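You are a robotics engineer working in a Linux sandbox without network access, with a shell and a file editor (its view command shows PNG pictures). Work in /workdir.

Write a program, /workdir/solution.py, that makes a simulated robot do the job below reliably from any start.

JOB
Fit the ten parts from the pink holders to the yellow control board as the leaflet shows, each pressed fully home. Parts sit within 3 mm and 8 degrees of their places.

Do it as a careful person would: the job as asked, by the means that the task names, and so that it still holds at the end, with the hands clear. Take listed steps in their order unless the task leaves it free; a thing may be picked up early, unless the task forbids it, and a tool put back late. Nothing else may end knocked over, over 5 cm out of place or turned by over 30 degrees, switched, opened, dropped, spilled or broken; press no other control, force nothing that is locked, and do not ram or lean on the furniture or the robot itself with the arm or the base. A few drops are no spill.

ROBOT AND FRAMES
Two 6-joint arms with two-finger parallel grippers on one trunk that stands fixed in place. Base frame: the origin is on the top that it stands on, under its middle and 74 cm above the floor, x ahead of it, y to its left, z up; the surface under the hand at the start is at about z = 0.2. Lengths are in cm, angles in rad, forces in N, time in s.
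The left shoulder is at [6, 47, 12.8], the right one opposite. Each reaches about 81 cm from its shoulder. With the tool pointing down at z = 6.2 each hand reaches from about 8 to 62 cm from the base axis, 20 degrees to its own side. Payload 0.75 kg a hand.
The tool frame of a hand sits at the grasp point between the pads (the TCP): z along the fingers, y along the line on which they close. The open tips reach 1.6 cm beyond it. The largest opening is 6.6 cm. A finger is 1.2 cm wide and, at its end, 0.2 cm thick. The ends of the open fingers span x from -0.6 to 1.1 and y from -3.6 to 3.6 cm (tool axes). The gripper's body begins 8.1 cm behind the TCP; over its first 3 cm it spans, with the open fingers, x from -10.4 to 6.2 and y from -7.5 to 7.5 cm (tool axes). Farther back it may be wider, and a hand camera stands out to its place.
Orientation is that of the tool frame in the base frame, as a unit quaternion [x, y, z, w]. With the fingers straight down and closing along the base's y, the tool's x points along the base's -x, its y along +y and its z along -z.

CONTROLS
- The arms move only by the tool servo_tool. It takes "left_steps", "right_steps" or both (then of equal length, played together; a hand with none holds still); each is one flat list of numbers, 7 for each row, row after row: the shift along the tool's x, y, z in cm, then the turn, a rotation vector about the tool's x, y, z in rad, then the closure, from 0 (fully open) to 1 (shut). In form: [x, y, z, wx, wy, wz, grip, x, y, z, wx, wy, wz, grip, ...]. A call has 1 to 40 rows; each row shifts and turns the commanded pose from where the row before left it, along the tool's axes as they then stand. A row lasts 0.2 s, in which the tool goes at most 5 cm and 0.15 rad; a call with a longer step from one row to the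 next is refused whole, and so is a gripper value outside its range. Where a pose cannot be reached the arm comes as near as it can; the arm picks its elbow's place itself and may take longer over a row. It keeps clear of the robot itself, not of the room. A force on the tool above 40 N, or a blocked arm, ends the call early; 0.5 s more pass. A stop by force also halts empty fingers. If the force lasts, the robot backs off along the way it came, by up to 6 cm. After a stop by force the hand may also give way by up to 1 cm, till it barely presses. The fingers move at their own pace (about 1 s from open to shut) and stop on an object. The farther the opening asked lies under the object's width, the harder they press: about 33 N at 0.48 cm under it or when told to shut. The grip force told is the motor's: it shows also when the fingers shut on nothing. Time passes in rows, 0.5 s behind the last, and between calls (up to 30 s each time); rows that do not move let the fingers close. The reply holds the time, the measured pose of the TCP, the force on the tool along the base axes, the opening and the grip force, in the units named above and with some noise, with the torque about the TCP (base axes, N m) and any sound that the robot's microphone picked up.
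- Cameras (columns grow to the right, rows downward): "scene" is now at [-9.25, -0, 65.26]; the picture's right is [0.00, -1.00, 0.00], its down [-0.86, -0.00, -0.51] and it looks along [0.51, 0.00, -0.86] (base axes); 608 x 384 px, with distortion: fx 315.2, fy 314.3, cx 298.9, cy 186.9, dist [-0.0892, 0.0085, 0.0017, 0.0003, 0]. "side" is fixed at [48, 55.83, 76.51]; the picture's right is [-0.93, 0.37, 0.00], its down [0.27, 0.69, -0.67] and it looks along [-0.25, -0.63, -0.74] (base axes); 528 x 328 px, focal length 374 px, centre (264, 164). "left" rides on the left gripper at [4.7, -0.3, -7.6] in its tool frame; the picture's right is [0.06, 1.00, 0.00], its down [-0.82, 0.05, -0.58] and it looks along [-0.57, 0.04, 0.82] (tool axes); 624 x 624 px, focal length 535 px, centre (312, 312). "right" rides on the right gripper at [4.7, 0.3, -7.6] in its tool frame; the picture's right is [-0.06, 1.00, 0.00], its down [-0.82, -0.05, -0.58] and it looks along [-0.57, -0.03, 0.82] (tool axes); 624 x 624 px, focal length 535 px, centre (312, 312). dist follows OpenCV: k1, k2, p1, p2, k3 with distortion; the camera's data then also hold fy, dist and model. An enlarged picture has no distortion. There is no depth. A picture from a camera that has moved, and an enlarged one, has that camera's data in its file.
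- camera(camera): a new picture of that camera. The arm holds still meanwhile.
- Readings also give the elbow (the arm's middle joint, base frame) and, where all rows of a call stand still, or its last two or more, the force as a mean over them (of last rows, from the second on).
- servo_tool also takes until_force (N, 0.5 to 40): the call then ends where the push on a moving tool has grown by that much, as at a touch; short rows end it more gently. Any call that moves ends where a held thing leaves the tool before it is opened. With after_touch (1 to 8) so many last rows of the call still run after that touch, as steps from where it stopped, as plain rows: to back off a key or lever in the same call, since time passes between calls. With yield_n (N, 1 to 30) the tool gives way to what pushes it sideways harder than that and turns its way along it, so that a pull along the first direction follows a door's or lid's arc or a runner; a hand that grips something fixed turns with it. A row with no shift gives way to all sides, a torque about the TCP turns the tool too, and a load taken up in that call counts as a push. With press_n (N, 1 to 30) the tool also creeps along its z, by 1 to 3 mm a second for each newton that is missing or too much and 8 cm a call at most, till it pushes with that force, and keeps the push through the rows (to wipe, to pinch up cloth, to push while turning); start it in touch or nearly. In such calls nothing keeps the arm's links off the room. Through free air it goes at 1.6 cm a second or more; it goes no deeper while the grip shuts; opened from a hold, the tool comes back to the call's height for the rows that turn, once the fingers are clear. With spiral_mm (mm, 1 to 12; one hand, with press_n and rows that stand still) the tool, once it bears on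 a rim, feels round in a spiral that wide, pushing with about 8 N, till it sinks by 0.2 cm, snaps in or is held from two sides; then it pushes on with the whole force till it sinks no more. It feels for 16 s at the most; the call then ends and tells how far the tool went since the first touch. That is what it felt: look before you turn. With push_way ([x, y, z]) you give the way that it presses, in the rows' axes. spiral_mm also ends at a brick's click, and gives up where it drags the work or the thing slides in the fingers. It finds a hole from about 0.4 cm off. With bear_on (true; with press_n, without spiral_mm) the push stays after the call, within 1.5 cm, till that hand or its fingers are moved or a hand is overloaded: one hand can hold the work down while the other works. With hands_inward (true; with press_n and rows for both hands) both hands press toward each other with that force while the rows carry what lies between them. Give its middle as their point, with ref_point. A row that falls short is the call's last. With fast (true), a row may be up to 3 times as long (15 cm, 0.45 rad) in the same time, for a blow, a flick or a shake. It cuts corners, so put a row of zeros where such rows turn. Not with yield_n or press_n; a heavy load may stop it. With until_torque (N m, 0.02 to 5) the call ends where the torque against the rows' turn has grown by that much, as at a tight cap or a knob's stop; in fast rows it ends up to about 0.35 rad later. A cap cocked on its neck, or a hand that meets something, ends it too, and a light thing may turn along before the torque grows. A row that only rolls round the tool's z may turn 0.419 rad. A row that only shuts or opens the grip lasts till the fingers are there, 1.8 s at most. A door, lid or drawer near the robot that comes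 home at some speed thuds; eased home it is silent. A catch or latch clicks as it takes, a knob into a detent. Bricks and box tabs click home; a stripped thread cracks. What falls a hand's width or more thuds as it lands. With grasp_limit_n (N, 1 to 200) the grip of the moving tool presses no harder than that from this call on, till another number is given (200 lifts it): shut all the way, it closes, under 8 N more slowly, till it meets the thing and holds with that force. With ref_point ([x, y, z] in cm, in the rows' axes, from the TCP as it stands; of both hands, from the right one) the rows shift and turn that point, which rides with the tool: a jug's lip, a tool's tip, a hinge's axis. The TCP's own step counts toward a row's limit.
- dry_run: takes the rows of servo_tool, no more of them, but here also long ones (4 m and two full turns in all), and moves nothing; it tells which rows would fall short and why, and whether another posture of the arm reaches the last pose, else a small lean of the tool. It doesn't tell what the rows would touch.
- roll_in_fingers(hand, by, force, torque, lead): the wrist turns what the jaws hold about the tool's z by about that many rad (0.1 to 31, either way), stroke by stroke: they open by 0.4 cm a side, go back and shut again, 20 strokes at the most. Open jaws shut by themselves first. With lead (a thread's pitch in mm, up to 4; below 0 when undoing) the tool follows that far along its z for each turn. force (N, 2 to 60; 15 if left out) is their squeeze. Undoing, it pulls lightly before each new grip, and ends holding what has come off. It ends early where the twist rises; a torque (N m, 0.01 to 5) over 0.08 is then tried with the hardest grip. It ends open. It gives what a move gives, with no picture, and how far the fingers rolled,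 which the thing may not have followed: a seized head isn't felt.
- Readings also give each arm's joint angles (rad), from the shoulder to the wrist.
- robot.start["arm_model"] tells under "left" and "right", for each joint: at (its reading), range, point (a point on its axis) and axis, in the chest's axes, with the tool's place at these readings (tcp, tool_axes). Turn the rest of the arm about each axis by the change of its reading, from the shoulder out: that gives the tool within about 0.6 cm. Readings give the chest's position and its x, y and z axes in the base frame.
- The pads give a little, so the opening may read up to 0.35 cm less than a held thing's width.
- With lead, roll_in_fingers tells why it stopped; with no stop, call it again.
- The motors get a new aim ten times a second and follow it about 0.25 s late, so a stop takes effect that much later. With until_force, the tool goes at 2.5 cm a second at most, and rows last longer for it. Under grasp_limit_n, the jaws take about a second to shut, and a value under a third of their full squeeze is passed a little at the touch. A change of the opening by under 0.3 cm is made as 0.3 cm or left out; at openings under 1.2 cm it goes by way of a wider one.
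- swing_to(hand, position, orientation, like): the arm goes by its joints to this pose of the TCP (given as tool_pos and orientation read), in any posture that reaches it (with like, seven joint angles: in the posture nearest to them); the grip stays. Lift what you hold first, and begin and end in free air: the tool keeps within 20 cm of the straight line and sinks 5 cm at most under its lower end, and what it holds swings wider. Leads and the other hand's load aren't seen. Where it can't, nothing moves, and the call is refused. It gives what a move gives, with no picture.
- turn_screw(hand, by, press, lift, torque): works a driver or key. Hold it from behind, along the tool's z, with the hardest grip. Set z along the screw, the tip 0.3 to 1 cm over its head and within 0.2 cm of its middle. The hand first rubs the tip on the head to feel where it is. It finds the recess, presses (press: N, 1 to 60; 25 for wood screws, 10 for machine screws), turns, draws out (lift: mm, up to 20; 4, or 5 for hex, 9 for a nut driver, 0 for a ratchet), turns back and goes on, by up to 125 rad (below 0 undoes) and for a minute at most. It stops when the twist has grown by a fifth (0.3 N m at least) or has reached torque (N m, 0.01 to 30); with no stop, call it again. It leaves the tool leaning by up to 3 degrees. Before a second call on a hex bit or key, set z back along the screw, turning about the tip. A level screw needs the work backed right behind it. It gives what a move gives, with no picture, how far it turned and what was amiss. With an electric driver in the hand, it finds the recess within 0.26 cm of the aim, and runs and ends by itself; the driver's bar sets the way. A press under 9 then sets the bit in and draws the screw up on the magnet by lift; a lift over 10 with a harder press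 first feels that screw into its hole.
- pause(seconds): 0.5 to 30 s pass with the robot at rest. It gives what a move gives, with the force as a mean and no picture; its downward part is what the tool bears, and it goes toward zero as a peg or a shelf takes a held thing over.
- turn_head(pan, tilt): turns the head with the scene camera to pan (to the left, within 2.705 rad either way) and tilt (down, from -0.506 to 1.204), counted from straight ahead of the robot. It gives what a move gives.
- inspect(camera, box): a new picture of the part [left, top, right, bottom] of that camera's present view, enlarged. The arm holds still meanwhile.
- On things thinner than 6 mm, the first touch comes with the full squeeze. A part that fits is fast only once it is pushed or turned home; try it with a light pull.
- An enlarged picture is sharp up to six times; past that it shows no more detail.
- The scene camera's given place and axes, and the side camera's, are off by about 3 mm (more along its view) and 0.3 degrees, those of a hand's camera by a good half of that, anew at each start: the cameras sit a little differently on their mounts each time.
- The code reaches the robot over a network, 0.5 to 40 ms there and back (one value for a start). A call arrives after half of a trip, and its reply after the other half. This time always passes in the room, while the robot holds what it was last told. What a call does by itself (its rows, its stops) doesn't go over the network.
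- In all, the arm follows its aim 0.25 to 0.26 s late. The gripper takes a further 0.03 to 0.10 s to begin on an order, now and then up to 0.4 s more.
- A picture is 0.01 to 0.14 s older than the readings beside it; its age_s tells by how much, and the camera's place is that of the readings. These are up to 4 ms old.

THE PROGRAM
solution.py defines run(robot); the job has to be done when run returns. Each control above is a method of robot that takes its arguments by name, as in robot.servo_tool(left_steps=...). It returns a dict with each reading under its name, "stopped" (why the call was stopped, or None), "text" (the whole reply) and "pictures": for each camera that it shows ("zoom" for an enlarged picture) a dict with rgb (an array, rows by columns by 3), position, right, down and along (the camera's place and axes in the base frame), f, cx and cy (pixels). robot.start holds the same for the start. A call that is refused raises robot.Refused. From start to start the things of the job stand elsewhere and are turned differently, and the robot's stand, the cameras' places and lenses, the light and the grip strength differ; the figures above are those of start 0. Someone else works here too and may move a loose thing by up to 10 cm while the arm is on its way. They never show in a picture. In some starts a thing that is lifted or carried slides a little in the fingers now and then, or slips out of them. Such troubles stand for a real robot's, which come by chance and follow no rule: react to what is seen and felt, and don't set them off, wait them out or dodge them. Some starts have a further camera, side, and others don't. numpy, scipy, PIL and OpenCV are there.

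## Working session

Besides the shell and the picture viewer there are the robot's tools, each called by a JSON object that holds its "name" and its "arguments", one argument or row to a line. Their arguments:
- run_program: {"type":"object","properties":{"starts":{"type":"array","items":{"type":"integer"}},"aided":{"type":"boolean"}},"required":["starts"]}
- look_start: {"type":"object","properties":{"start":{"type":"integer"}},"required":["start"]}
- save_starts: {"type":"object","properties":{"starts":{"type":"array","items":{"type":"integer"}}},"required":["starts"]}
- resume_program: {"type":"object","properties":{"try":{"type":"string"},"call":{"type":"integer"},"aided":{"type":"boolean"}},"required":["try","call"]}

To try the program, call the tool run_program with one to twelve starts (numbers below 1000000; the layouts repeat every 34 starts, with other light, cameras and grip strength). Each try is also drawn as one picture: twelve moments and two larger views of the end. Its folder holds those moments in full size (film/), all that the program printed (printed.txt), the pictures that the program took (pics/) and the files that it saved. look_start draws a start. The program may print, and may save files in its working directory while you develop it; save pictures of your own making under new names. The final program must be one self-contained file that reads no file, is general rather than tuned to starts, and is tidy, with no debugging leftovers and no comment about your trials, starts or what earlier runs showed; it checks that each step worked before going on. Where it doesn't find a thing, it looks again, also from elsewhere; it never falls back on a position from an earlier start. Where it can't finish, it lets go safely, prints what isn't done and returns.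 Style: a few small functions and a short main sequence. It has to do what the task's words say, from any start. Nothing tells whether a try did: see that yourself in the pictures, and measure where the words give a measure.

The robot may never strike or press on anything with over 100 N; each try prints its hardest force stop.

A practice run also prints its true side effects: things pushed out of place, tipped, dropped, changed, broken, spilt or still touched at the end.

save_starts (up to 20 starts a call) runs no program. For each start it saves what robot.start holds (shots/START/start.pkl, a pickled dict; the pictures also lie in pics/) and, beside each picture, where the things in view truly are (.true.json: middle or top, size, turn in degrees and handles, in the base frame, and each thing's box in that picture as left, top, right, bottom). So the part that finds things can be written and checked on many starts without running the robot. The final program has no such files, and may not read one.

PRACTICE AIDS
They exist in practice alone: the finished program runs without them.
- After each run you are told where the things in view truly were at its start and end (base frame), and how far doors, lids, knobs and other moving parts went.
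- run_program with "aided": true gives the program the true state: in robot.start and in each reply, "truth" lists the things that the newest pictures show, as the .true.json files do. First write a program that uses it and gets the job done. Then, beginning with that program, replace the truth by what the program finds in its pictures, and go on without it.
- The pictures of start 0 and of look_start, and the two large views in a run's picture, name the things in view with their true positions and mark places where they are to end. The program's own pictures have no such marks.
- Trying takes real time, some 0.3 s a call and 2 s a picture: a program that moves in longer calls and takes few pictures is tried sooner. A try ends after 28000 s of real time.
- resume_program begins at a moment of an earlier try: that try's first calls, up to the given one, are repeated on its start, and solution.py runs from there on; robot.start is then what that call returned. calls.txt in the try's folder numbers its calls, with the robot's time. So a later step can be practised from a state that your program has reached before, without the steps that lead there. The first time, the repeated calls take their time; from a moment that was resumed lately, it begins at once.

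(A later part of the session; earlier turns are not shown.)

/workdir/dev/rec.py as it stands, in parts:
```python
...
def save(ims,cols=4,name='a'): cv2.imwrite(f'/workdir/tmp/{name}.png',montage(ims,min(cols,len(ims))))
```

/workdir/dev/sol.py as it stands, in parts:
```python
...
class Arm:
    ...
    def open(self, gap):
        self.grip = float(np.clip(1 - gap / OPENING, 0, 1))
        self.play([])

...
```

{"name": "run_program", "arguments": {
  "starts": [80,81,82,83,84,86,87,89,90,91,92,93],
  "aided": false
}}

```text
start 80: the program ran to its end; ended at 1300 s after 889 calls; force stops 0; side effects: none; picture: runs/037_start80/film.png
truly, at the start (base frame, cm): blue plug-in relay middle [45.6, 16.1, 1.5], turned 160.0 degrees; blue plug-in relay middle [21.7, 8.3, 1.5], turned -179.0 degrees; green controller card middle [34.1, -29.8, 3.2], turned -57.0 degrees; green blade fuse middle [47.4, -6.8, 0.6], turned 19.0 degrees; red blade fuse middle [41.0, -9.0, 0.8], turned -113.0 degrees; orange blade fuse middle [41.1, 26.5, 0.6], turned 171.0 degrees; green terminal plug middle [42.3, 1.5, 0.9], turned -8.0 degrees; grey terminal plug middle [47.2, 8.9, 0.9], turned 91.0 degrees; red display module middle [42.9, -20.2, 1.3], turned -113.0 degrees; black knob middle [46.3, -31.9, 1.0], turned 140.0 degrees; pink parts holder middle [29.6, -32.7, 1.4], turned -57.0 degrees; pink parts holder middle [33.5, 14.5, 1.1], turned -90.0 degrees; control board leaflet middle [63.3, -1.6, 13.4], turned -89.0 degrees; brass thumb nut middle [28.4, 27.2, 0.9], turned 90.0 degrees; ferrite bar middle [35.5, 36.0, 0.7], turned -94.0 degrees; copper secondary coil middle [26.6, 36.0, 1.2], turned -86.0 degrees
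truly, at the end (base frame, cm): blue plug-in relay middle [36.1, 0.8, 4.7], turned -89.0 degrees; blue plug-in relay middle [36.2, -4.8, 4.7], turned -90.0 degrees; green controller card middle [36.4, -12.8, 5.1], turned -90.0 degrees; green blade fuse middle [31.8, 0.8, 4.6], turned -90.0 degrees; red blade fuse middle [31.7, -4.8, 4.6], turned 90.0 degrees; orange blade fuse middle [31.8, -10.4, 4.6], turned 90.0 degrees; green terminal plug middle [27.6, 0.6, 4.2], turned -90.0 degrees; grey terminal plug middle [27.5, -4.8, 4.2], turned -90.0 degrees; red display module middle [27.6, -11.0, 4.0], turned -90.0 degrees; black knob middle [31.3, -15.8, 4.7], turned -95.0 degrees; copper secondary coil middle [26.6, 36.0, 1.2], turned -86.0 degrees; pink parts holder middle [29.5, -32.8, 1.4], turned -57.0 degrees; brass thumb nut middle [28.4, 27.2, 0.9], turned 90.0 degrees; ferrite bar middle [35.5, 36.0, 0.7], turned -94.0 degrees; transformer foot plate middle [28.0, 50.0, 4.2], turned -90.0 degrees; steel clamp yoke middle [37.5, 50.0, 0.7], turned -88.0 degrees
All ten parts are fitted.

start 81: the program ran to its end; ended at 1243 s after 851 calls; force stops 0; side effects: none; picture: runs/037_start81/film.png
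truly, at the start (base frame, cm): blue plug-in relay middle [46.6, 24.4, 1.5], turned -20.0 degrees; blue plug-in relay middle [14.4, 15.4, 1.3], turned 27.0 degrees; green controller card middle [29.9, -30.9, 3.2], turned -122.0 degrees; green blade fuse middle [40.6, -3.2, 0.6], turned -128.0 degrees; red blade fuse middle [41.5, -10.1, 0.6], turned 131.0 degrees; orange blade fuse middle [40.7, 9.4, 0.6], turned 21.0 degrees; green terminal plug middle [39.7, 15.4, 0.9], turned -75.0 degrees; grey terminal plug middle [17.8, 5.7, 0.9], turned 49.0 degrees; red display module middle [17.2, -0.4, 1.2], turned 118.0 degrees; black knob middle [41.8, -14.7, 1.0], turned 163.0 degrees; pink parts holder middle [28.5, 19.5, 1.1], turned -90.0 degrees; pink parts holder middle [25.3, -28.0, 1.4], turned -122.0 degrees; control board leaflet middle [57.5, -6.7, 13.4], turned -89.0 degrees; brass thumb nut middle [23.4, 32.2, 0.9], turned 90.0 degrees; ferrite bar middle [30.5, 41.0, 0.7], turned -94.0 degrees; copper secondary coil middle [21.6, 41.0, 1.2], turned -86.0 degrees
truly, at the end (base frame, cm): blue plug-in relay middle [31.1, 5.8, 4.7], turned -90.0 degrees; blue plug-in relay middle [31.1, 0.2, 4.7], turned -90.0 degrees; green controller card middle [31.3, -7.8, 5.1], turned -90.0 degrees; green blade fuse middle [26.7, 5.8, 4.6], turned -90.0 degrees; red blade fuse middle [26.8, 0.2, 4.6], turned 90.0 degrees; orange blade fuse middle [26.7, -5.4, 4.6], turned 90.0 degrees; green terminal plug middle [22.5, 5.6, 4.2], turned -90.0 degrees; grey terminal plug middle [22.6, 0.2, 4.2], turned -90.0 degrees; red display module middle [22.5, -6.0, 4.0], turned -90.0 degrees; black knob middle [26.4, -10.8, 4.7], turned 106.0 degrees; brass thumb nut middle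 [23.4, 32.2, 0.9], turned 90.0 degrees; copper secondary coil middle [21.6, 41.0, 1.2], turned -86.0 degrees; ferrite bar middle [30.5, 41.0, 0.7], turned -94.0 degrees; pink parts holder middle [25.2, -28.0, 1.4], turned -123.0 degrees; pink parts holder middle [28.5, 19.5, 1.1], turned -90.0 degrees; transformer foot plate middle [23.0, 55.0, 4.2], turned -90.0 degrees
All ten parts are fitted.

start 82: the program ran to its end; ended at 1431 s after 888 calls; force stops 0; side effects: none; picture: runs/037_start82/film.png
truly, at the start (base frame, cm): blue plug-in relay middle [40.0, 6.2, 1.5], turned 113.0 degrees; blue plug-in relay middle [38.8, -11.0, 1.5], turned -77.0 degrees; green controller card middle [37.2, -21.7, 3.2], turned -77.0 degrees; green blade fuse middle [42.1, 19.9, 0.6], turned -173.0 degrees; red blade fuse middle [16.8, -22.9, 0.5], turned -88.0 degrees; orange blade fuse middle [9.3, 14.2, 0.4], turned -110.0 degrees; green terminal plug middle [15.2, 3.3, 0.7], turned -167.0 degrees; grey terminal plug middle [36.7, 7.6, 1.4], turned 114.0 degrees; red display module middle [20.2, -32.9, 1.1], turned 38.0 degrees; black knob middle [15.0, -10.4, 1.0], turned -87.0 degrees; pink parts holder middle [28.5, 19.5, 1.1], turned -90.0 degrees; pink parts holder middle [32.0, -23.0, 1.4], turned -77.0 degrees; control board leaflet middle [56.6, -8.5, 13.4], turned -86.0 degrees; brass thumb nut middle [23.4, 32.2, 0.9], turned 90.0 degrees; ferrite bar middle [30.5, 41.0, 0.7], turned -94.0 degrees; copper secondary coil middle [21.6, 41.0, 1.2], turned -86.0 degrees
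truly, at the end (base frame, cm): blue plug-in relay middle [31.2, 0.2, 4.7], turned -89.0 degrees; blue plug-in relay middle [31.2, 5.8, 4.8], turned -90.0 degrees; green controller card middle [31.4, -7.8, 5.1], turned -90.0 degrees; green blade fuse middle [26.7, 5.8, 4.6], turned 90.0 degrees; red blade fuse middle [26.7, 0.2, 4.6], turned -90.0 degrees; orange blade fuse middle [26.8, -5.4, 4.6], turned 90.0 degrees; green terminal plug middle [22.6, 5.6, 4.2], turned -90.0 degrees; grey terminal plug middle [22.6, 0.2, 4.2], turned -90.0 degrees; red display module middle [22.5, -6.0, 4.0], turned -90.0 degrees; black knob middle [26.3, -10.8, 4.7], turned 63.0 degrees; brass thumb nut middle [23.4, 32.2, 0.9], turned 90.0 degrees; copper secondary coil middle [21.6, 41.0, 1.2], turned -86.0 degrees; ferrite bar middle [30.5, 41.0, 0.7], turned -94.0 degrees; pink parts holder middle [31.8, -23.0, 1.4], turned -77.0 degrees; pink parts holder middle [28.5, 19.5, 1.1], turned -90.0 degrees; transformer foot plate middle [23.0, 55.0, 4.2], turned -90.0 degrees
All ten parts are fitted.

start 83: the program ran to its end; ended at 1419 s after 893 calls; force stops 0; side effects: none; picture: runs/037_start83/film.png
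truly, at the start (base frame, cm): blue plug-in relay middle [40.2, 27.1, 1.5], turned -97.0 degrees; blue plug-in relay middle [38.7, 5.0, 1.5], turned 9.0 degrees; green controller card middle [33.8, -23.5, 3.2], turned -90.0 degrees; green blade fuse middle [16.7, -4.2, 0.5], turned 7.0 degrees; red blade fuse middle [41.3, -20.7, 0.6], turned 2.0 degrees; orange blade fuse middle [37.6, -5.0, 0.6], turned -64.0 degrees; green terminal plug middle [39.7, 10.5, 0.9], turned 162.0 degrees; grey terminal plug middle [18.7, 21.2, 0.9], turned 25.0 degrees; red display module middle [15.9, -20.7, 1.0], turned -147.0 degrees; black knob middle [39.2, -13.7, 1.0], turned 5.0 degrees; pink parts holder middle [28.5, -23.5, 1.4], turned -90.0 degrees; control board leaflet middle [54.8, 3.7, 13.4], turned -88.0 degrees; pink parts holder middle [30.7, 17.6, 1.1], turned -91.0 degrees; brass thumb nut middle [23.4, 32.2, 0.9], turned 90.0 degrees; ferrite bar middle [30.5, 41.0, 0.7], turned -94.0 degrees; copper secondary coil middle [21.6, 41.0, 1.2], turned -86.0 degrees
truly, at the end (base frame, cm): blue plug-in relay middle [31.2, 0.2, 4.7], turned -90.0 degrees; blue plug-in relay middle [31.2, 5.8, 4.7], turned -90.0 degrees; green controller card middle [31.4, -7.8, 5.1], turned -90.0 degrees; green blade fuse middle [26.8, 5.8, 4.6], turned -90.0 degrees; red blade fuse middle [26.7, 0.2, 4.6], turned -90.0 degrees; orange blade fuse middle [26.7, -5.4, 4.6], turned -90.0 degrees; green terminal plug middle [22.5, 5.6, 4.2], turned -90.0 degrees; grey terminal plug middle [22.6, 0.2, 4.2], turned -89.0 degrees; red display module middle [22.6, -6.0, 4.0], turned -90.0 degrees; black knob middle [26.4, -10.8, 4.7], turned -83.0 degrees; brass thumb nut middle [23.4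, 32.2, 0.9], turned 90.0 degrees; copper secondary coil middle [21.6, 41.0, 1.2], turned -86.0 degrees; ferrite bar middle [30.5, 41.0, 0.7], turned -94.0 degrees; pink parts holder middle [28.2, -23.8, 1.4], turned -90.0 degrees; transformer foot plate middle [22.9, 55.0, 4.2], turned -90.0 degrees; pink parts holder middle [30.3, 17.7, 1.1], turned -92.0 degrees
Setback: the display is not where it seemed to be
Setback: the display is not where it seemed to be
Setback: the display is not where it seemed to be
Setback: the display is not where it seemed to be
All ten parts are fitted.

start 84: the program ran to its end; ended at 1343 s after 922 calls; force stops 0; side effects: none; picture: runs/037_start84/film.png
truly, at the start (base frame, cm): blue plug-in relay middle [43.6, 1.3, 1.5], turned -110.0 degrees; blue plug-in relay middle [27.1, 11.2, 1.9], turned 90.0 degrees; green controller card middle [38.8, -29.1, 3.2], turned -116.0 degrees; green blade fuse middle [16.1, 20.3, 0.5], turned 44.0 degrees; red blade fuse middle [37.7, -13.4, 0.6], turned 90.0 degrees; orange blade fuse middle [41.2, 21.3, 0.6], turned 7.0 degrees; green terminal plug middle [41.3, 12.3, 0.9], turned -114.0 degrees; grey terminal plug middle [17.4, 4.7, 0.9], turned -30.0 degrees; red display module middle [18.3, -19.0, 1.2], turned 157.0 degrees; black knob middle [19.6, -32.3, 1.0], turned 10.0 degrees; pink parts holder middle [28.4, 19.5, 1.1], turned -90.0 degrees; control board leaflet middle [57.3, 8.7, 13.4], turned -89.0 degrees; pink parts holder middle [34.0, -26.7, 1.4], turned -116.0 degrees; brass thumb nut middle [23.4, 32.2, 0.9], turned 90.0 degrees; ferrite bar middle [30.4, 41.0, 0.7], turned -94.0 degrees; copper secondary coil middle [21.6, 41.0,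 1.2], turned -86.0 degrees
truly, at the end (base frame, cm): blue plug-in relay middle [31.1, 5.8, 4.7], turned -90.0 degrees; blue plug-in relay middle [31.2, 0.2, 4.7], turned -90.0 degrees; green controller card middle [31.3, -7.8, 5.1], turned -90.0 degrees; green blade fuse middle [26.8, 5.8, 4.6], turned -90.0 degrees; red blade fuse middle [26.7, 0.2, 4.6], turned -90.0 degrees; orange blade fuse middle [26.8, -5.4, 4.6], turned 90.0 degrees; green terminal plug middle [22.5, 5.6, 4.2], turned -90.0 degrees; grey terminal plug middle [22.5, 0.2, 4.2], turned -90.0 degrees; red display module middle [22.6, -6.0, 4.0], turned -90.0 degrees; black knob middle [26.4, -10.8, 4.7], turned -161.0 degrees; brass thumb nut middle [23.4, 32.2, 0.9], turned 90.0 degrees; copper secondary coil middle [21.6, 41.0, 1.2], turned -86.0 degrees; ferrite bar middle [30.4, 41.0, 0.7], turned -94.0 degrees; pink parts holder middle [34.0, -26.9, 1.4], turned -116.0 degrees; pink parts holder middle [28.4, 19.5, 1.1], turned -90.0 degrees; transformer foot plate middle [22.9, 55.0, 4.2], turned -90.0 degrees
All ten parts are fitted.

start 86: the program ran to its end; ended at 1256 s after 853 calls; force stops 0; side effects: none; picture: runs/037_start86/film.png
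truly, at the start (base frame, cm): blue plug-in relay middle [36.3, 2.2, 1.5], turned 179.0 degrees; blue plug-in relay middle [48.5, 18.5, 1.5], turned -86.0 degrees; green controller card middle [38.8, -33.5, 3.2], turned -90.0 degrees; green blade fuse middle [44.5, -18.6, 0.6], turned -15.0 degrees; red blade fuse middle [23.2, -29.8, 0.6], turned -138.0 degrees; orange blade fuse middle [22.4, 2.8, 0.6], turned 96.0 degrees; green terminal plug middle [24.0, 14.3, 0.9], turned 103.0 degrees; grey terminal plug middle [47.8, 10.0, 0.9], turned -127.0 degrees; red display module middle [45.7, -39.0, 1.3], turned 177.0 degrees; black knob middle [44.1, -25.2, 1.0], turned 155.0 degrees; steel clamp yoke middle [37.5, 45.0, 0.7], turned -88.0 degrees; transformer leaflet middle [58.8, 45.0, 13.4], turned -90.0 degrees; transformer foot plate middle [28.0, 45.0, 4.2], turned -90.0 degrees; pink parts holder middle [33.5, -33.5, 1.4], turned -90.0 degrees; yellow primary coil middle [34.0, 59.0, 1.2], turned -95.0 degrees; three-legged ferrite core middle [25.5, 59.5, 2.9], turned -87.0 degrees
truly, at the end (base frame, cm): blue plug-in relay middle [36.1, -4.2, 4.7], turned -90.0 degrees; blue plug-in relay middle [36.1, -9.8, 4.7], turned -91.0 degrees; green controller card middle [36.3, -17.8, 5.1], turned -90.0 degrees; green blade fuse middle [31.8, -4.2, 4.6], turned -90.0 degrees; red blade fuse middle [31.7, -9.8, 4.6], turned 90.0 degrees; orange blade fuse middle [31.7, -15.4, 4.6], turned 90.0 degrees; green terminal plug middle [27.5, -4.4, 4.2], turned -90.0 degrees; grey terminal plug middle [27.6, -9.8, 4.2], turned -90.0 degrees; red display module middle [27.5, -16.0, 4.0], turned -90.0 degrees; black knob middle [31.3, -20.8, 4.7], turned 89.0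 degrees; copper secondary coil middle [26.6, 31.0, 1.2], turned -86.0 degrees; pink parts holder middle [33.3, -33.5, 1.4], turned -90.0 degrees; transformer foot plate middle [28.0, 45.0, 4.2], turned -90.0 degrees; ferrite bar middle [35.5, 31.0, 0.7], turned -94.0 degrees; brass thumb nut middle [28.4, 22.2, 0.9], turned 90.0 degrees; steel clamp yoke middle [37.5, 45.0, 0.7], turned -88.0 degrees
Setback: the display has to be taken anew from the table
All ten parts are fitted.

start 87: the program ran to its end; ended at 1318 s after 868 calls; force stops 0; side effects: none; picture: runs/037_start87/film.png
truly, at the start (base frame, cm): blue plug-in relay middle [38.1, 18.4, 1.5], turned -45.0 degrees; blue plug-in relay middle [16.7, -12.6, 1.5], turned 164.0 degrees; green controller card middle [26.9, -23.4, 3.2], turned -65.0 degrees; green blade fuse middle [40.7, 10.3, 0.6], turned -5.0 degrees; red blade fuse middle [36.8, -25.6, 0.6], turned -54.0 degrees; orange blade fuse middle [39.3, 1.2, 0.6], turned 134.0 degrees; green terminal plug middle [32.2, 27.0, 0.9], turned -173.0 degrees; grey terminal plug middle [20.1, 11.6, 0.9], turned 78.0 degrees; red display module middle [38.8, -4.4, 1.1], turned -89.0 degrees; black knob middle [24.6, -16.6, 1.0], turned 158.0 degrees; pink parts holder middle [24.1, 18.3, 1.1], turned -96.0 degrees; pink parts holder middle [22.0, -25.7, 1.4], turned -65.0 degrees; control board leaflet middle [56.4, -2.9, 13.4], turned -89.0 degrees; brass thumb nut middle [23.4, 32.2, 0.9], turned 90.0 degrees; ferrite bar middle [30.5, 41.0, 0.7], turned -94.0 degrees; copper secondary coil middle [21.6, 41.0, 1.2], turned -86.0 degrees
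truly, at the end (base frame, cm): blue plug-in relay middle [31.2, 0.2, 4.7], turned -89.0 degrees; blue plug-in relay middle [31.2, 5.8, 4.7], turned -90.0 degrees; green controller card middle [31.4, -7.8, 5.1], turned -90.0 degrees; green blade fuse middle [26.8, 5.8, 4.6], turned -90.0 degrees; red blade fuse middle [26.7, 0.2, 4.6], turned -90.0 degrees; orange blade fuse middle [26.8, -5.4, 4.6], turned 90.0 degrees; green terminal plug middle [22.6, 5.6, 4.2], turned -90.0 degrees; grey terminal plug middle [22.6, 0.2, 4.2], turned -90.0 degrees; red display module middle [22.6, -6.0, 4.0], turned -90.0 degrees; black knob middle [26.4, -10.8, 4.7], turned -51.0 degrees; brass thumb nut middle [23.4, 32.2, 0.9], turned 90.0 degrees; copper secondary coil middle [21.6, 41.0, 1.2], turned -86.0 degrees; ferrite bar middle [30.5, 41.0, 0.7], turned -94.0 degrees; pink parts holder middle [21.8, -26.0, 1.4], turned -65.0 degrees; pink parts holder middle [24.1, 18.3, 1.1], turned -96.0 degrees; transformer foot plate middle [23.0, 55.0, 4.2], turned -90.0 degrees
All ten parts are fitted.

start 89: the program ran to its end; ended at 1456 s after 880 calls; force stops 0; side effects: none; picture: runs/037_start89/film.png
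truly, at the start (base frame, cm): blue plug-in relay middle [16.1, 18.1, 1.4], turned 180.0 degrees; blue plug-in relay middle [32.6, 11.2, 1.6], turned 77.0 degrees; green controller card middle [24.6, -29.3, 3.2], turned -127.0 degrees; green blade fuse middle [49.6, 16.7, 0.6], turned 164.0 degrees; red blade fuse middle [17.9, 3.3, 0.6], turned -24.0 degrees; orange blade fuse middle [44.9, 11.0, 0.6], turned 82.0 degrees; green terminal plug middle [17.7, -8.0, 0.9], turned -81.0 degrees; grey terminal plug middle [27.0, 11.0, 1.2], turned 100.0 degrees; red display module middle [38.7, 0.6, 1.3], turned 121.0 degrees; black knob middle [19.7, -15.7, 1.1], turned 98.0 degrees; control board leaflet middle [52.9, -13.9, 13.4], turned -87.0 degrees; pink parts holder middle [20.3, -26.0, 1.4], turned -127.0 degrees; pink parts holder middle [28.5, 19.5, 1.1], turned -90.0 degrees; brass thumb nut middle [23.4, 32.2, 0.9], turned 90.0 degrees; ferrite bar middle [30.5, 41.0, 0.7], turned -94.0 degrees; copper secondary coil middle [21.6, 41.0, 1.2], turned -86.0 degrees
truly, at the end (base frame, cm): blue plug-in relay middle [31.2, 5.8, 4.7], turned -90.0 degrees; blue plug-in relay middle [31.1, 0.2, 4.7], turned -90.0 degrees; green controller card middle [31.4, -7.8, 5.1], turned -90.0 degrees; green blade fuse middle [26.7, 5.8, 4.6], turned -90.0 degrees; red blade fuse middle [26.7, 0.2, 4.6], turned -90.0 degrees; orange blade fuse middle [26.7, -5.4, 4.6], turned 90.0 degrees; green terminal plug middle [22.6, 5.6, 4.2], turned -90.0 degrees; grey terminal plug middle [22.5, 0.2, 4.2], turned -91.0 degrees; red display module middle [22.6, -6.0, 4.0], turned -90.0 degrees; black knob middle [26.3, -10.8, 4.7], turned -71.0 degrees; brass thumb nut middle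 [23.4, 32.2, 0.9], turned 90.0 degrees; copper secondary coil middle [21.6, 41.0, 1.2], turned -86.0 degrees; ferrite bar middle [30.5, 41.0, 0.7], turned -94.0 degrees; pink parts holder middle [20.1, -26.2, 1.4], turned -128.0 degrees; pink parts holder middle [28.5, 19.5, 1.1], turned -90.0 degrees; transformer foot plate middle [23.0, 55.0, 4.2], turned -90.0 degrees
Setback: lost sight of the green plug
Setback: missed the grey plug
All ten parts are fitted.

start 90: the program ran to its end; ended at 1414 s after 940 calls; force stops 0; side effects: none; picture: runs/037_start90/film.png
truly, at the start (base frame, cm): blue plug-in relay middle [17.1, 20.5, 1.5], turned 174.0 degrees; blue plug-in relay middle [30.7, -15.2, 1.8], turned -91.0 degrees; green controller card middle [38.2, -29.1, 3.2], turned -108.0 degrees; green blade fuse middle [42.0, 17.4, 0.6], turned -138.0 degrees; red blade fuse middle [45.8, -24.1, 0.6], turned 156.0 degrees; orange blade fuse middle [40.5, 0.5, 0.6], turned -16.0 degrees; green terminal plug middle [17.7, 5.7, 1.0], turned 144.0 degrees; grey terminal plug middle [39.9, 9.3, 0.9], turned -18.0 degrees; red display module middle [24.7, -19.3, 1.3], turned 52.0 degrees; black knob middle [43.2, -11.9, 1.0], turned -26.0 degrees; pink parts holder middle [28.4, 19.5, 1.1], turned -90.0 degrees; pink parts holder middle [33.1, -27.5, 1.4], turned -108.0 degrees; control board leaflet middle [56.2, 1.0, 13.4], turned -89.0 degrees; brass thumb nut middle [23.4, 32.2, 0.9], turned 90.0 degrees; ferrite bar middle [30.4, 41.0, 0.7], turned -94.0 degrees; copper secondary coil middle [21.6, 41.0, 1.2], turned -86.0 degrees
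truly, at the end (base frame, cm): blue plug-in relay middle [31.1, 5.8, 4.7], turned -91.0 degrees; blue plug-in relay middle [31.1, 0.2, 4.7], turned -90.0 degrees; green controller card middle [31.3, -7.8, 5.1], turned -90.0 degrees; green blade fuse middle [26.7, 5.8, 4.6], turned 90.0 degrees; red blade fuse middle [26.7, 0.2, 4.6], turned 90.0 degrees; orange blade fuse middle [26.8, -5.4, 4.6], turned 90.0 degrees; green terminal plug middle [22.5, 5.6, 4.2], turned -90.0 degrees; grey terminal plug middle [22.5, 0.2, 4.2], turned -91.0 degrees; red display module middle [22.6, -6.0, 4.0], turned -90.0 degrees; black knob middle [26.4, -10.8, 4.7], turned -89.0 degrees; brass thumb nut middle [23.4, 32.2, 0.9], turned 90.0 degrees; copper secondary coil middle [21.6, 41.0, 1.2], turned -86.0 degrees; pink parts holder middle [33.0, -27.5, 1.4], turned -108.0 degrees; ferrite bar middle [30.4, 41.0, 0.7], turned -94.0 degrees; pink parts holder middle [28.4, 19.5, 1.1], turned -90.0 degrees; transformer foot plate middle [22.9, 55.0, 4.2], turned -90.0 degrees
Setback: the relay K2 is not where it seemed to be
All ten parts are fitted.

start 91: the program ran to its end; ended at 1501 s after 959 calls; force stops 0; side effects: none; picture: runs/037_start91/film.png
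truly, at the start (base frame, cm): blue plug-in relay middle [36.3, -3.2, 1.6], turned -11.0 degrees; blue plug-in relay middle [17.1, 9.2, 1.5], turned 171.0 degrees; green controller card middle [30.1, -30.3, 3.2], turned -96.0 degrees; green blade fuse middle [42.6, 20.6, 0.6], turned -42.0 degrees; red blade fuse middle [16.7, -13.6, 0.5], turned -13.0 degrees; orange blade fuse middle [14.4, 16.2, 0.4], turned 90.0 degrees; green terminal plug middle [35.8, 3.1, 1.2], turned -175.0 degrees; grey terminal plug middle [28.2, 6.9, 0.9], turned 82.0 degrees; red display module middle [40.5, -19.8, 1.3], turned 48.0 degrees; black knob middle [28.4, -20.7, 1.0], turned 31.0 degrees; pink parts holder middle [28.5, 14.5, 1.1], turned -90.0 degrees; control board leaflet middle [53.6, -9.7, 13.4], turned -88.0 degrees; brass thumb nut middle [23.4, 27.2, 0.9], turned 90.0 degrees; pink parts holder middle [24.7, -29.8, 1.4], turned -96.0 degrees; ferrite bar middle [30.5, 36.0, 0.7], turned -94.0 degrees; copper secondary coil middle [21.6, 36.0, 1.2], turned -86.0 degrees
truly, at the end (base frame, cm): blue plug-in relay middle [31.1, -4.8, 4.7], turned -90.0 degrees; blue plug-in relay middle [31.1, 0.8, 4.7], turned -90.0 degrees; green controller card middle [31.4, -12.8, 5.1], turned -90.0 degrees; green blade fuse middle [26.7, 0.8, 4.6], turned -90.0 degrees; red blade fuse middle [26.7, -4.8, 4.6], turned -90.0 degrees; orange blade fuse middle [26.8, -10.4, 4.6], turned 90.0 degrees; green terminal plug middle [22.5, 0.6, 4.2], turned -90.0 degrees; grey terminal plug middle [22.5, -4.8, 4.2], turned -91.0 degrees; red display module middle [22.5, -11.0, 4.0], turned -90.0 degrees; black knob middle [26.4, -15.8, 4.7], turned -154.0 degrees; copper secondary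 coil middle [21.6, 36.0, 1.2], turned -86.0 degrees; ferrite bar middle [30.5, 36.0, 0.7], turned -94.0 degrees; pink parts holder middle [24.6, -29.9, 1.4], turned -96.0 degrees; brass thumb nut middle [23.4, 27.2, 0.9], turned 90.0 degrees; transformer foot plate middle [23.0, 50.0, 4.2], turned -90.0 degrees; steel clamp yoke middle [32.5, 50.0, 0.7], turned -88.0 degrees
Setback: the relay K2 has to be taken anew from the table
Setback: missed the grey plug
All ten parts are fitted.

start 92: the program ran to its end; ended at 1460 s after 942 calls; force stops 0; side effects: none; picture: runs/037_start92/film.png
truly, at the start (base frame, cm): blue plug-in relay middle [40.2, 13.5, 1.5], turned -178.0 degrees; blue plug-in relay middle [43.0, -11.7, 1.5], turned -150.0 degrees; green controller card middle [23.1, -23.9, 3.2], turned -86.0 degrees; green blade fuse middle [39.7, 2.4, 0.6], turned 146.0 degrees; red blade fuse middle [37.6, -10.3, 0.6], turned -75.0 degrees; orange blade fuse middle [41.4, 24.6, 0.6], turned -121.0 degrees; green terminal plug middle [26.1, 11.1, 1.3], turned 105.0 degrees; grey terminal plug middle [25.0, 26.9, 0.9], turned -73.0 degrees; red display module middle [40.4, -4.2, 1.1], turned 5.0 degrees; black knob middle [42.5, -19.3, 1.0], turned -48.0 degrees; pink parts holder middle [28.5, 19.5, 1.1], turned -90.0 degrees; pink parts holder middle [17.7, -24.4, 1.4], turned -86.0 degrees; control board leaflet middle [57.2, -4.5, 13.4], turned -91.0 degrees; brass thumb nut middle [23.4, 32.2, 0.9], turned 90.0 degrees; ferrite bar middle [30.5, 41.0, 0.7], turned -94.0 degrees; copper secondary coil middle [21.6, 41.0, 1.2], turned -86.0 degrees
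truly, at the end (base frame, cm): blue plug-in relay middle [31.2, 5.8, 4.7], turned -90.0 degrees; blue plug-in relay middle [31.2, 0.2, 4.7], turned -90.0 degrees; green controller card middle [31.4, -7.8, 5.1], turned -90.0 degrees; green blade fuse middle [26.8, 5.8, 4.6], turned 90.0 degrees; red blade fuse middle [26.7, 0.2, 4.6], turned -90.0 degrees; orange blade fuse middle [26.7, -5.4, 4.6], turned 90.0 degrees; green terminal plug middle [22.6, 5.6, 4.2], turned -90.0 degrees; grey terminal plug middle [22.5, 0.2, 4.2], turned -90.0 degrees; red display module middle [22.6, -6.0, 4.0], turned -90.0 degrees; black knob middle [26.3, -10.8, 4.7], turned -105.0 degrees; brass thumb nut middle [23.4, 32.2, 0.9], turned 90.0 degrees; copper secondary coil middle [21.6, 41.0, 1.2], turned -86.0 degrees; ferrite bar middle [30.5, 41.0, 0.7], turned -94.0 degrees; pink parts holder middle [17.6, -24.5, 1.4], turned -86.0 degrees; pink parts holder middle [28.4, 19.4, 1.1], turned -90.0 degrees; transformer foot plate middle [23.0, 55.0, 4.2], turned -90.0 degrees
Setback: the green plug sits askew in the fingers
All ten parts are fitted.

start 93: the program ran to its end; ended at 1323 s after 851 calls; force stops 0; side effects: none; picture: runs/037_start93/film.png
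truly, at the start (base frame, cm): blue plug-in relay middle [42.9, 3.2, 1.5], turned 139.0 degrees; blue plug-in relay middle [42.0, 9.0, 1.5], turned 87.0 degrees; green controller card middle [43.4, -28.7, 3.2], turned -96.0 degrees; green blade fuse middle [37.3, 4.0, 0.6], turned -99.0 degrees; red blade fuse middle [41.8, -21.4, 0.6], turned -104.0 degrees; orange blade fuse middle [39.6, -8.7, 0.6], turned -157.0 degrees; green terminal plug middle [23.0, 6.1, 1.3], turned -153.0 degrees; grey terminal plug middle [38.6, 15.7, 0.9], turned -34.0 degrees; red display module middle [43.1, -37.7, 1.2], turned -66.0 degrees; black knob middle [25.1, -35.7, 1.0], turned -80.0 degrees; pink parts holder middle [28.5, 14.5, 1.1], turned -90.0 degrees; control board leaflet middle [57.5, 1.4, 13.4], turned -91.0 degrees; brass thumb nut middle [23.4, 27.2, 0.9], turned 90.0 degrees; pink parts holder middle [38.0, -28.1, 1.4], turned -96.0 degrees; ferrite bar middle [30.5, 36.0, 0.7], turned -94.0 degrees; copper secondary coil middle [21.6, 36.0, 1.2], turned -86.0 degrees
truly, at the end (base frame, cm): blue plug-in relay middle [31.1, 0.8, 4.7], turned -91.0 degrees; blue plug-in relay middle [31.1, -4.8, 4.7], turned -90.0 degrees; green controller card middle [31.4, -12.8, 5.1], turned -90.0 degrees; green blade fuse middle [26.7, 0.8, 4.6], turned -90.0 degrees; red blade fuse middle [26.7, -4.8, 4.6], turned -90.0 degrees; orange blade fuse middle [26.8, -10.4, 4.6], turned 90.0 degrees; green terminal plug middle [22.5, 0.6, 4.2], turned -90.0 degrees; grey terminal plug middle [22.6, -4.8, 4.2], turned -90.0 degrees; red display module middle [22.6, -11.0, 4.0], turned -90.0 degrees; black knob middle [26.4, -15.8, 4.7], turned 14.0 degrees; copper secondary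 coil middle [21.6, 36.0, 1.2], turned -86.0 degrees; ferrite bar middle [30.5, 36.0, 0.7], turned -94.0 degrees; brass thumb nut middle [23.4, 27.2, 0.9], turned 90.0 degrees; pink parts holder middle [37.8, -28.4, 1.4], turned -97.0 degrees; transformer foot plate middle [23.0, 50.0, 4.2], turned -90.0 degrees; steel clamp yoke middle [32.5, 50.0, 0.7], turned -88.0 degrees
Setback: the red fuse has slipped out
All ten parts are fitted.
```

```bash
cd /workdir; ls runs/037_start80 runs/037_start80/film | head -40; cat dev/snaps.py; head -c 1500 runs/037_start80/calls.txt
```

```text
runs/037_start80:
calls.txt
film
film.png
pics
printed.txt
solution.py

runs/037_start80/film:
00_0s.png
01_29s.png
02_79s.png
03_124s.png
04_202s.png
05_290s.png
06_446s.png
07_622s.png
08_775s.png
09_907s.png
10_1122s.png
11_1300s.png
import glob,re,sys,collections
for f in sorted(glob.glob(f'/workdir/runs/{sys.argv[1]}*/dbg.txt')):
    part=None; sn=collections.Counter(); st={}; other=[]
    for l in open(f):
        m=re.search(r'CK part(\d)',l)
        if m: part=int(m[1])
        if 'REPLY' in l and 'heard' in l:
            if 'snap' in l: sn[part]+=1
            else: other.append((part,l.split()[0][1:],re.search(r'heard[^\]]*',l)[0]))
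        m=re.search(r'STANDING \D+\d? (-?[\d.]+) ',l)
        if m: st[part]=m[1]
    print(f.split('/')[-2],' '.join(f'{sn[k]}:{st.get(k)}' for k in range(10)),other)
1 1.3 s turn_head
2 1.3 s camera
3 4.9 s servo_tool
4 5.6 s swing_to
5 7.4 s servo_tool
6 8.1 s swing_to
7 8.1 s inspect
8 8.2 s inspect
9 8.2 s inspect
10 8.2 s inspect
11 8.3 s inspect
12 8.6 s inspect
13 8.8 s inspect
14 8.8 s inspect
15 8.9 s inspect
16 8.9 s inspect
17 9.7 s inspect
18 10.2 s inspect
19 10.6 s inspect
20 11.2 s inspect
21 11.6 s inspect
22 12.1 s inspect
23 12.6 s inspect
24 13.0 s inspect
25 13.5 s inspect
26 14.1 s inspect
27 15.0 s inspect
28 15.9 s inspect
29 16.9 s inspect
30 17.9 s inspect
31 18.8 s inspect
32 19.8 s inspect
33 20.5 s inspect
34 21.4 s inspect
35 22.5 s inspect
36 23.4 s inspect
37 24.4 s inspect
38 25.4 s inspect
39 26.2 s inspect
40 27.0 s inspect
41 28.0 s inspect
42 29.3 s inspect
43 30.6 s inspect
44 32.1 s inspect
45 32.4 s inspect
46 32.6 s inspect
47 33.3 s inspect
48 34.7 s inspect
49 35.4 s inspect
50 36.0 s inspect
51 37.4 s inspect
52 38.7 s inspect
53 40.0 s inspect
54 41.9 s inspect
55 42.8 s inspect
56 43.9 s inspect
57 44.8 s inspect
58 45.7 s inspect
59 46.7 s inspect
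60 52.1 s servo_tool
61 52.2 s camera
62 56.0 s servo_tool
63 56.0 s camera
64 58.0 s servo_tool
65 58.0 s camera
66 61.1 s servo_tool
67 61.1 s camera
68 68.2 s servo_tool
69 68.3 s camera
70 71.9 s servo_tool
71 71.9 s camera
72 74.0 s servo_tool
73 74.0 s camera
74 79.0 s servo_tool
75 79.8 s swing_to
76 83.0 s servo_tool
77 83.0 s camera
78 86.7 s servo_tool
79 86.7 s camera
80 89.0 s servo_tool
81 89.0 s camera
82 92.8 s servo_tool
83 92.8 s came
```

View /workdir/runs/037_start93/film.png

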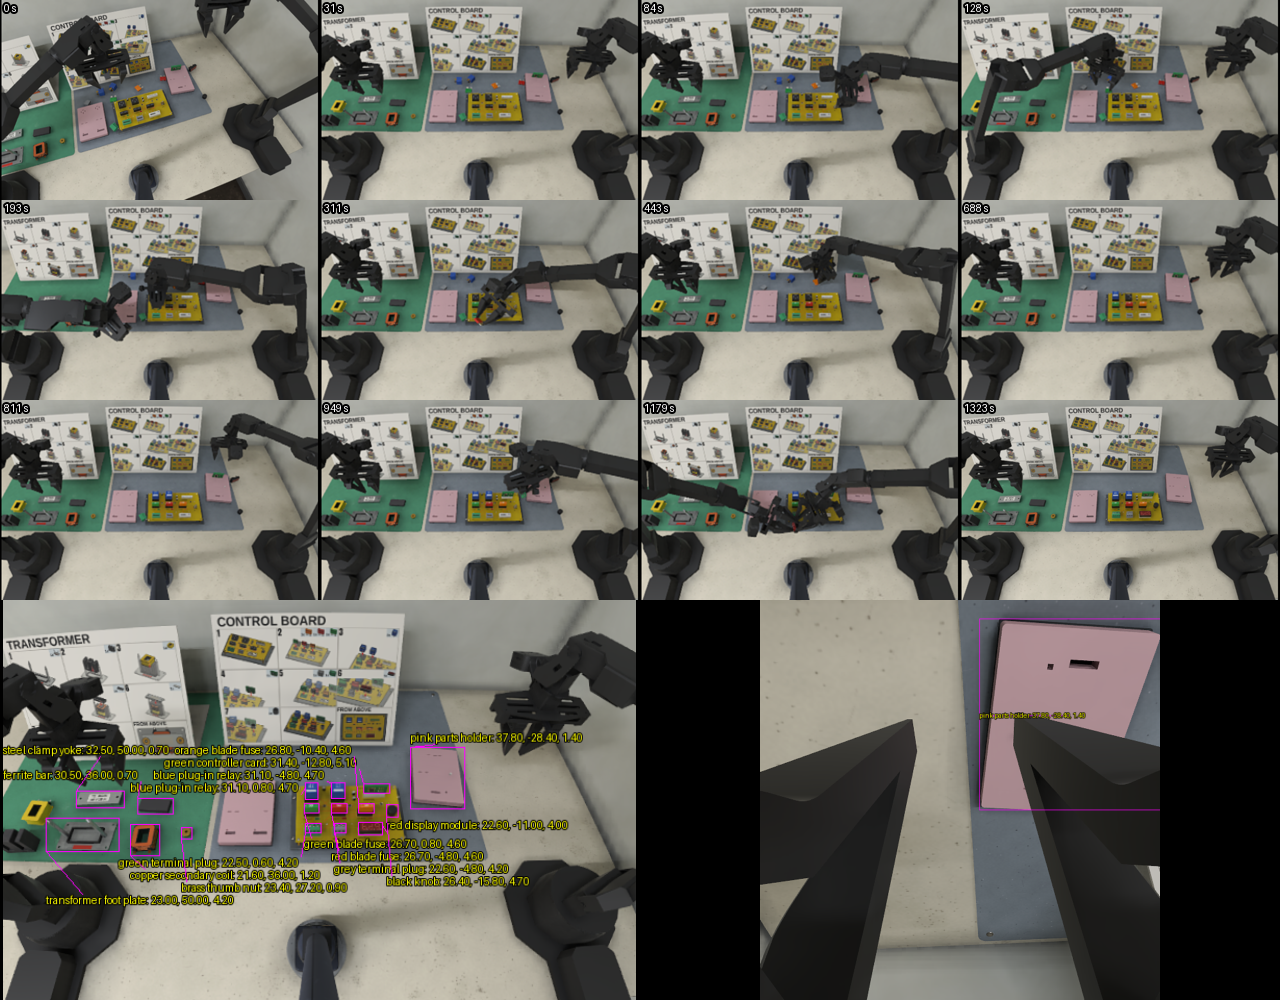

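```bash
cd /workdir && python3 - <<'E'
import glob
from PIL import Image, ImageDraw
fs=sorted(glob.glob('runs/037_start*'))
ims=[]
for f in fs:
    im=Image.open(sorted(glob.glob(f+'/film/*.png'))[-1]).convert('RGB')
    print(f,im.size)
    d=ImageDraw.Draw(im); d.text((5,5),f[-2:],fill=(255,0,0))
    ims.append(im)
w,h=ims[0].size
M=Image.new('RGB',(3*w,4*h))
for i,im in enumerate(ims): M.paste(im,((i%3)*w,(i//3)*h))
M.save('tmp/ends037.png'); print(M.size)
E
cat runs/037_start83/printed.txt; tail -3 runs/037_start83/calls.txt
```

```text
runs/037_start80 (640, 400)
runs/037_start81 (640, 400)
runs/037_start82 (640, 400)
runs/037_start83 (640, 400)
runs/037_start84 (640, 400)
runs/037_start86 (640, 400)
runs/037_start87 (640, 400)
runs/037_start89 (640, 400)
runs/037_start90 (640, 400)
runs/037_start91 (640, 400)
runs/037_start92 (640, 400)
runs/037_start93 (640, 400)
(1920, 1600)
Setback: the display is not where it seemed to be
Setback: the display is not where it seemed to be
Setback: the display is not where it seemed to be
Setback: the display is not where it seemed to be
All ten parts are fitted.
891 1415.1 s swing_to
892 1418.5 s servo_tool
893 1419.3 s swing_to
```

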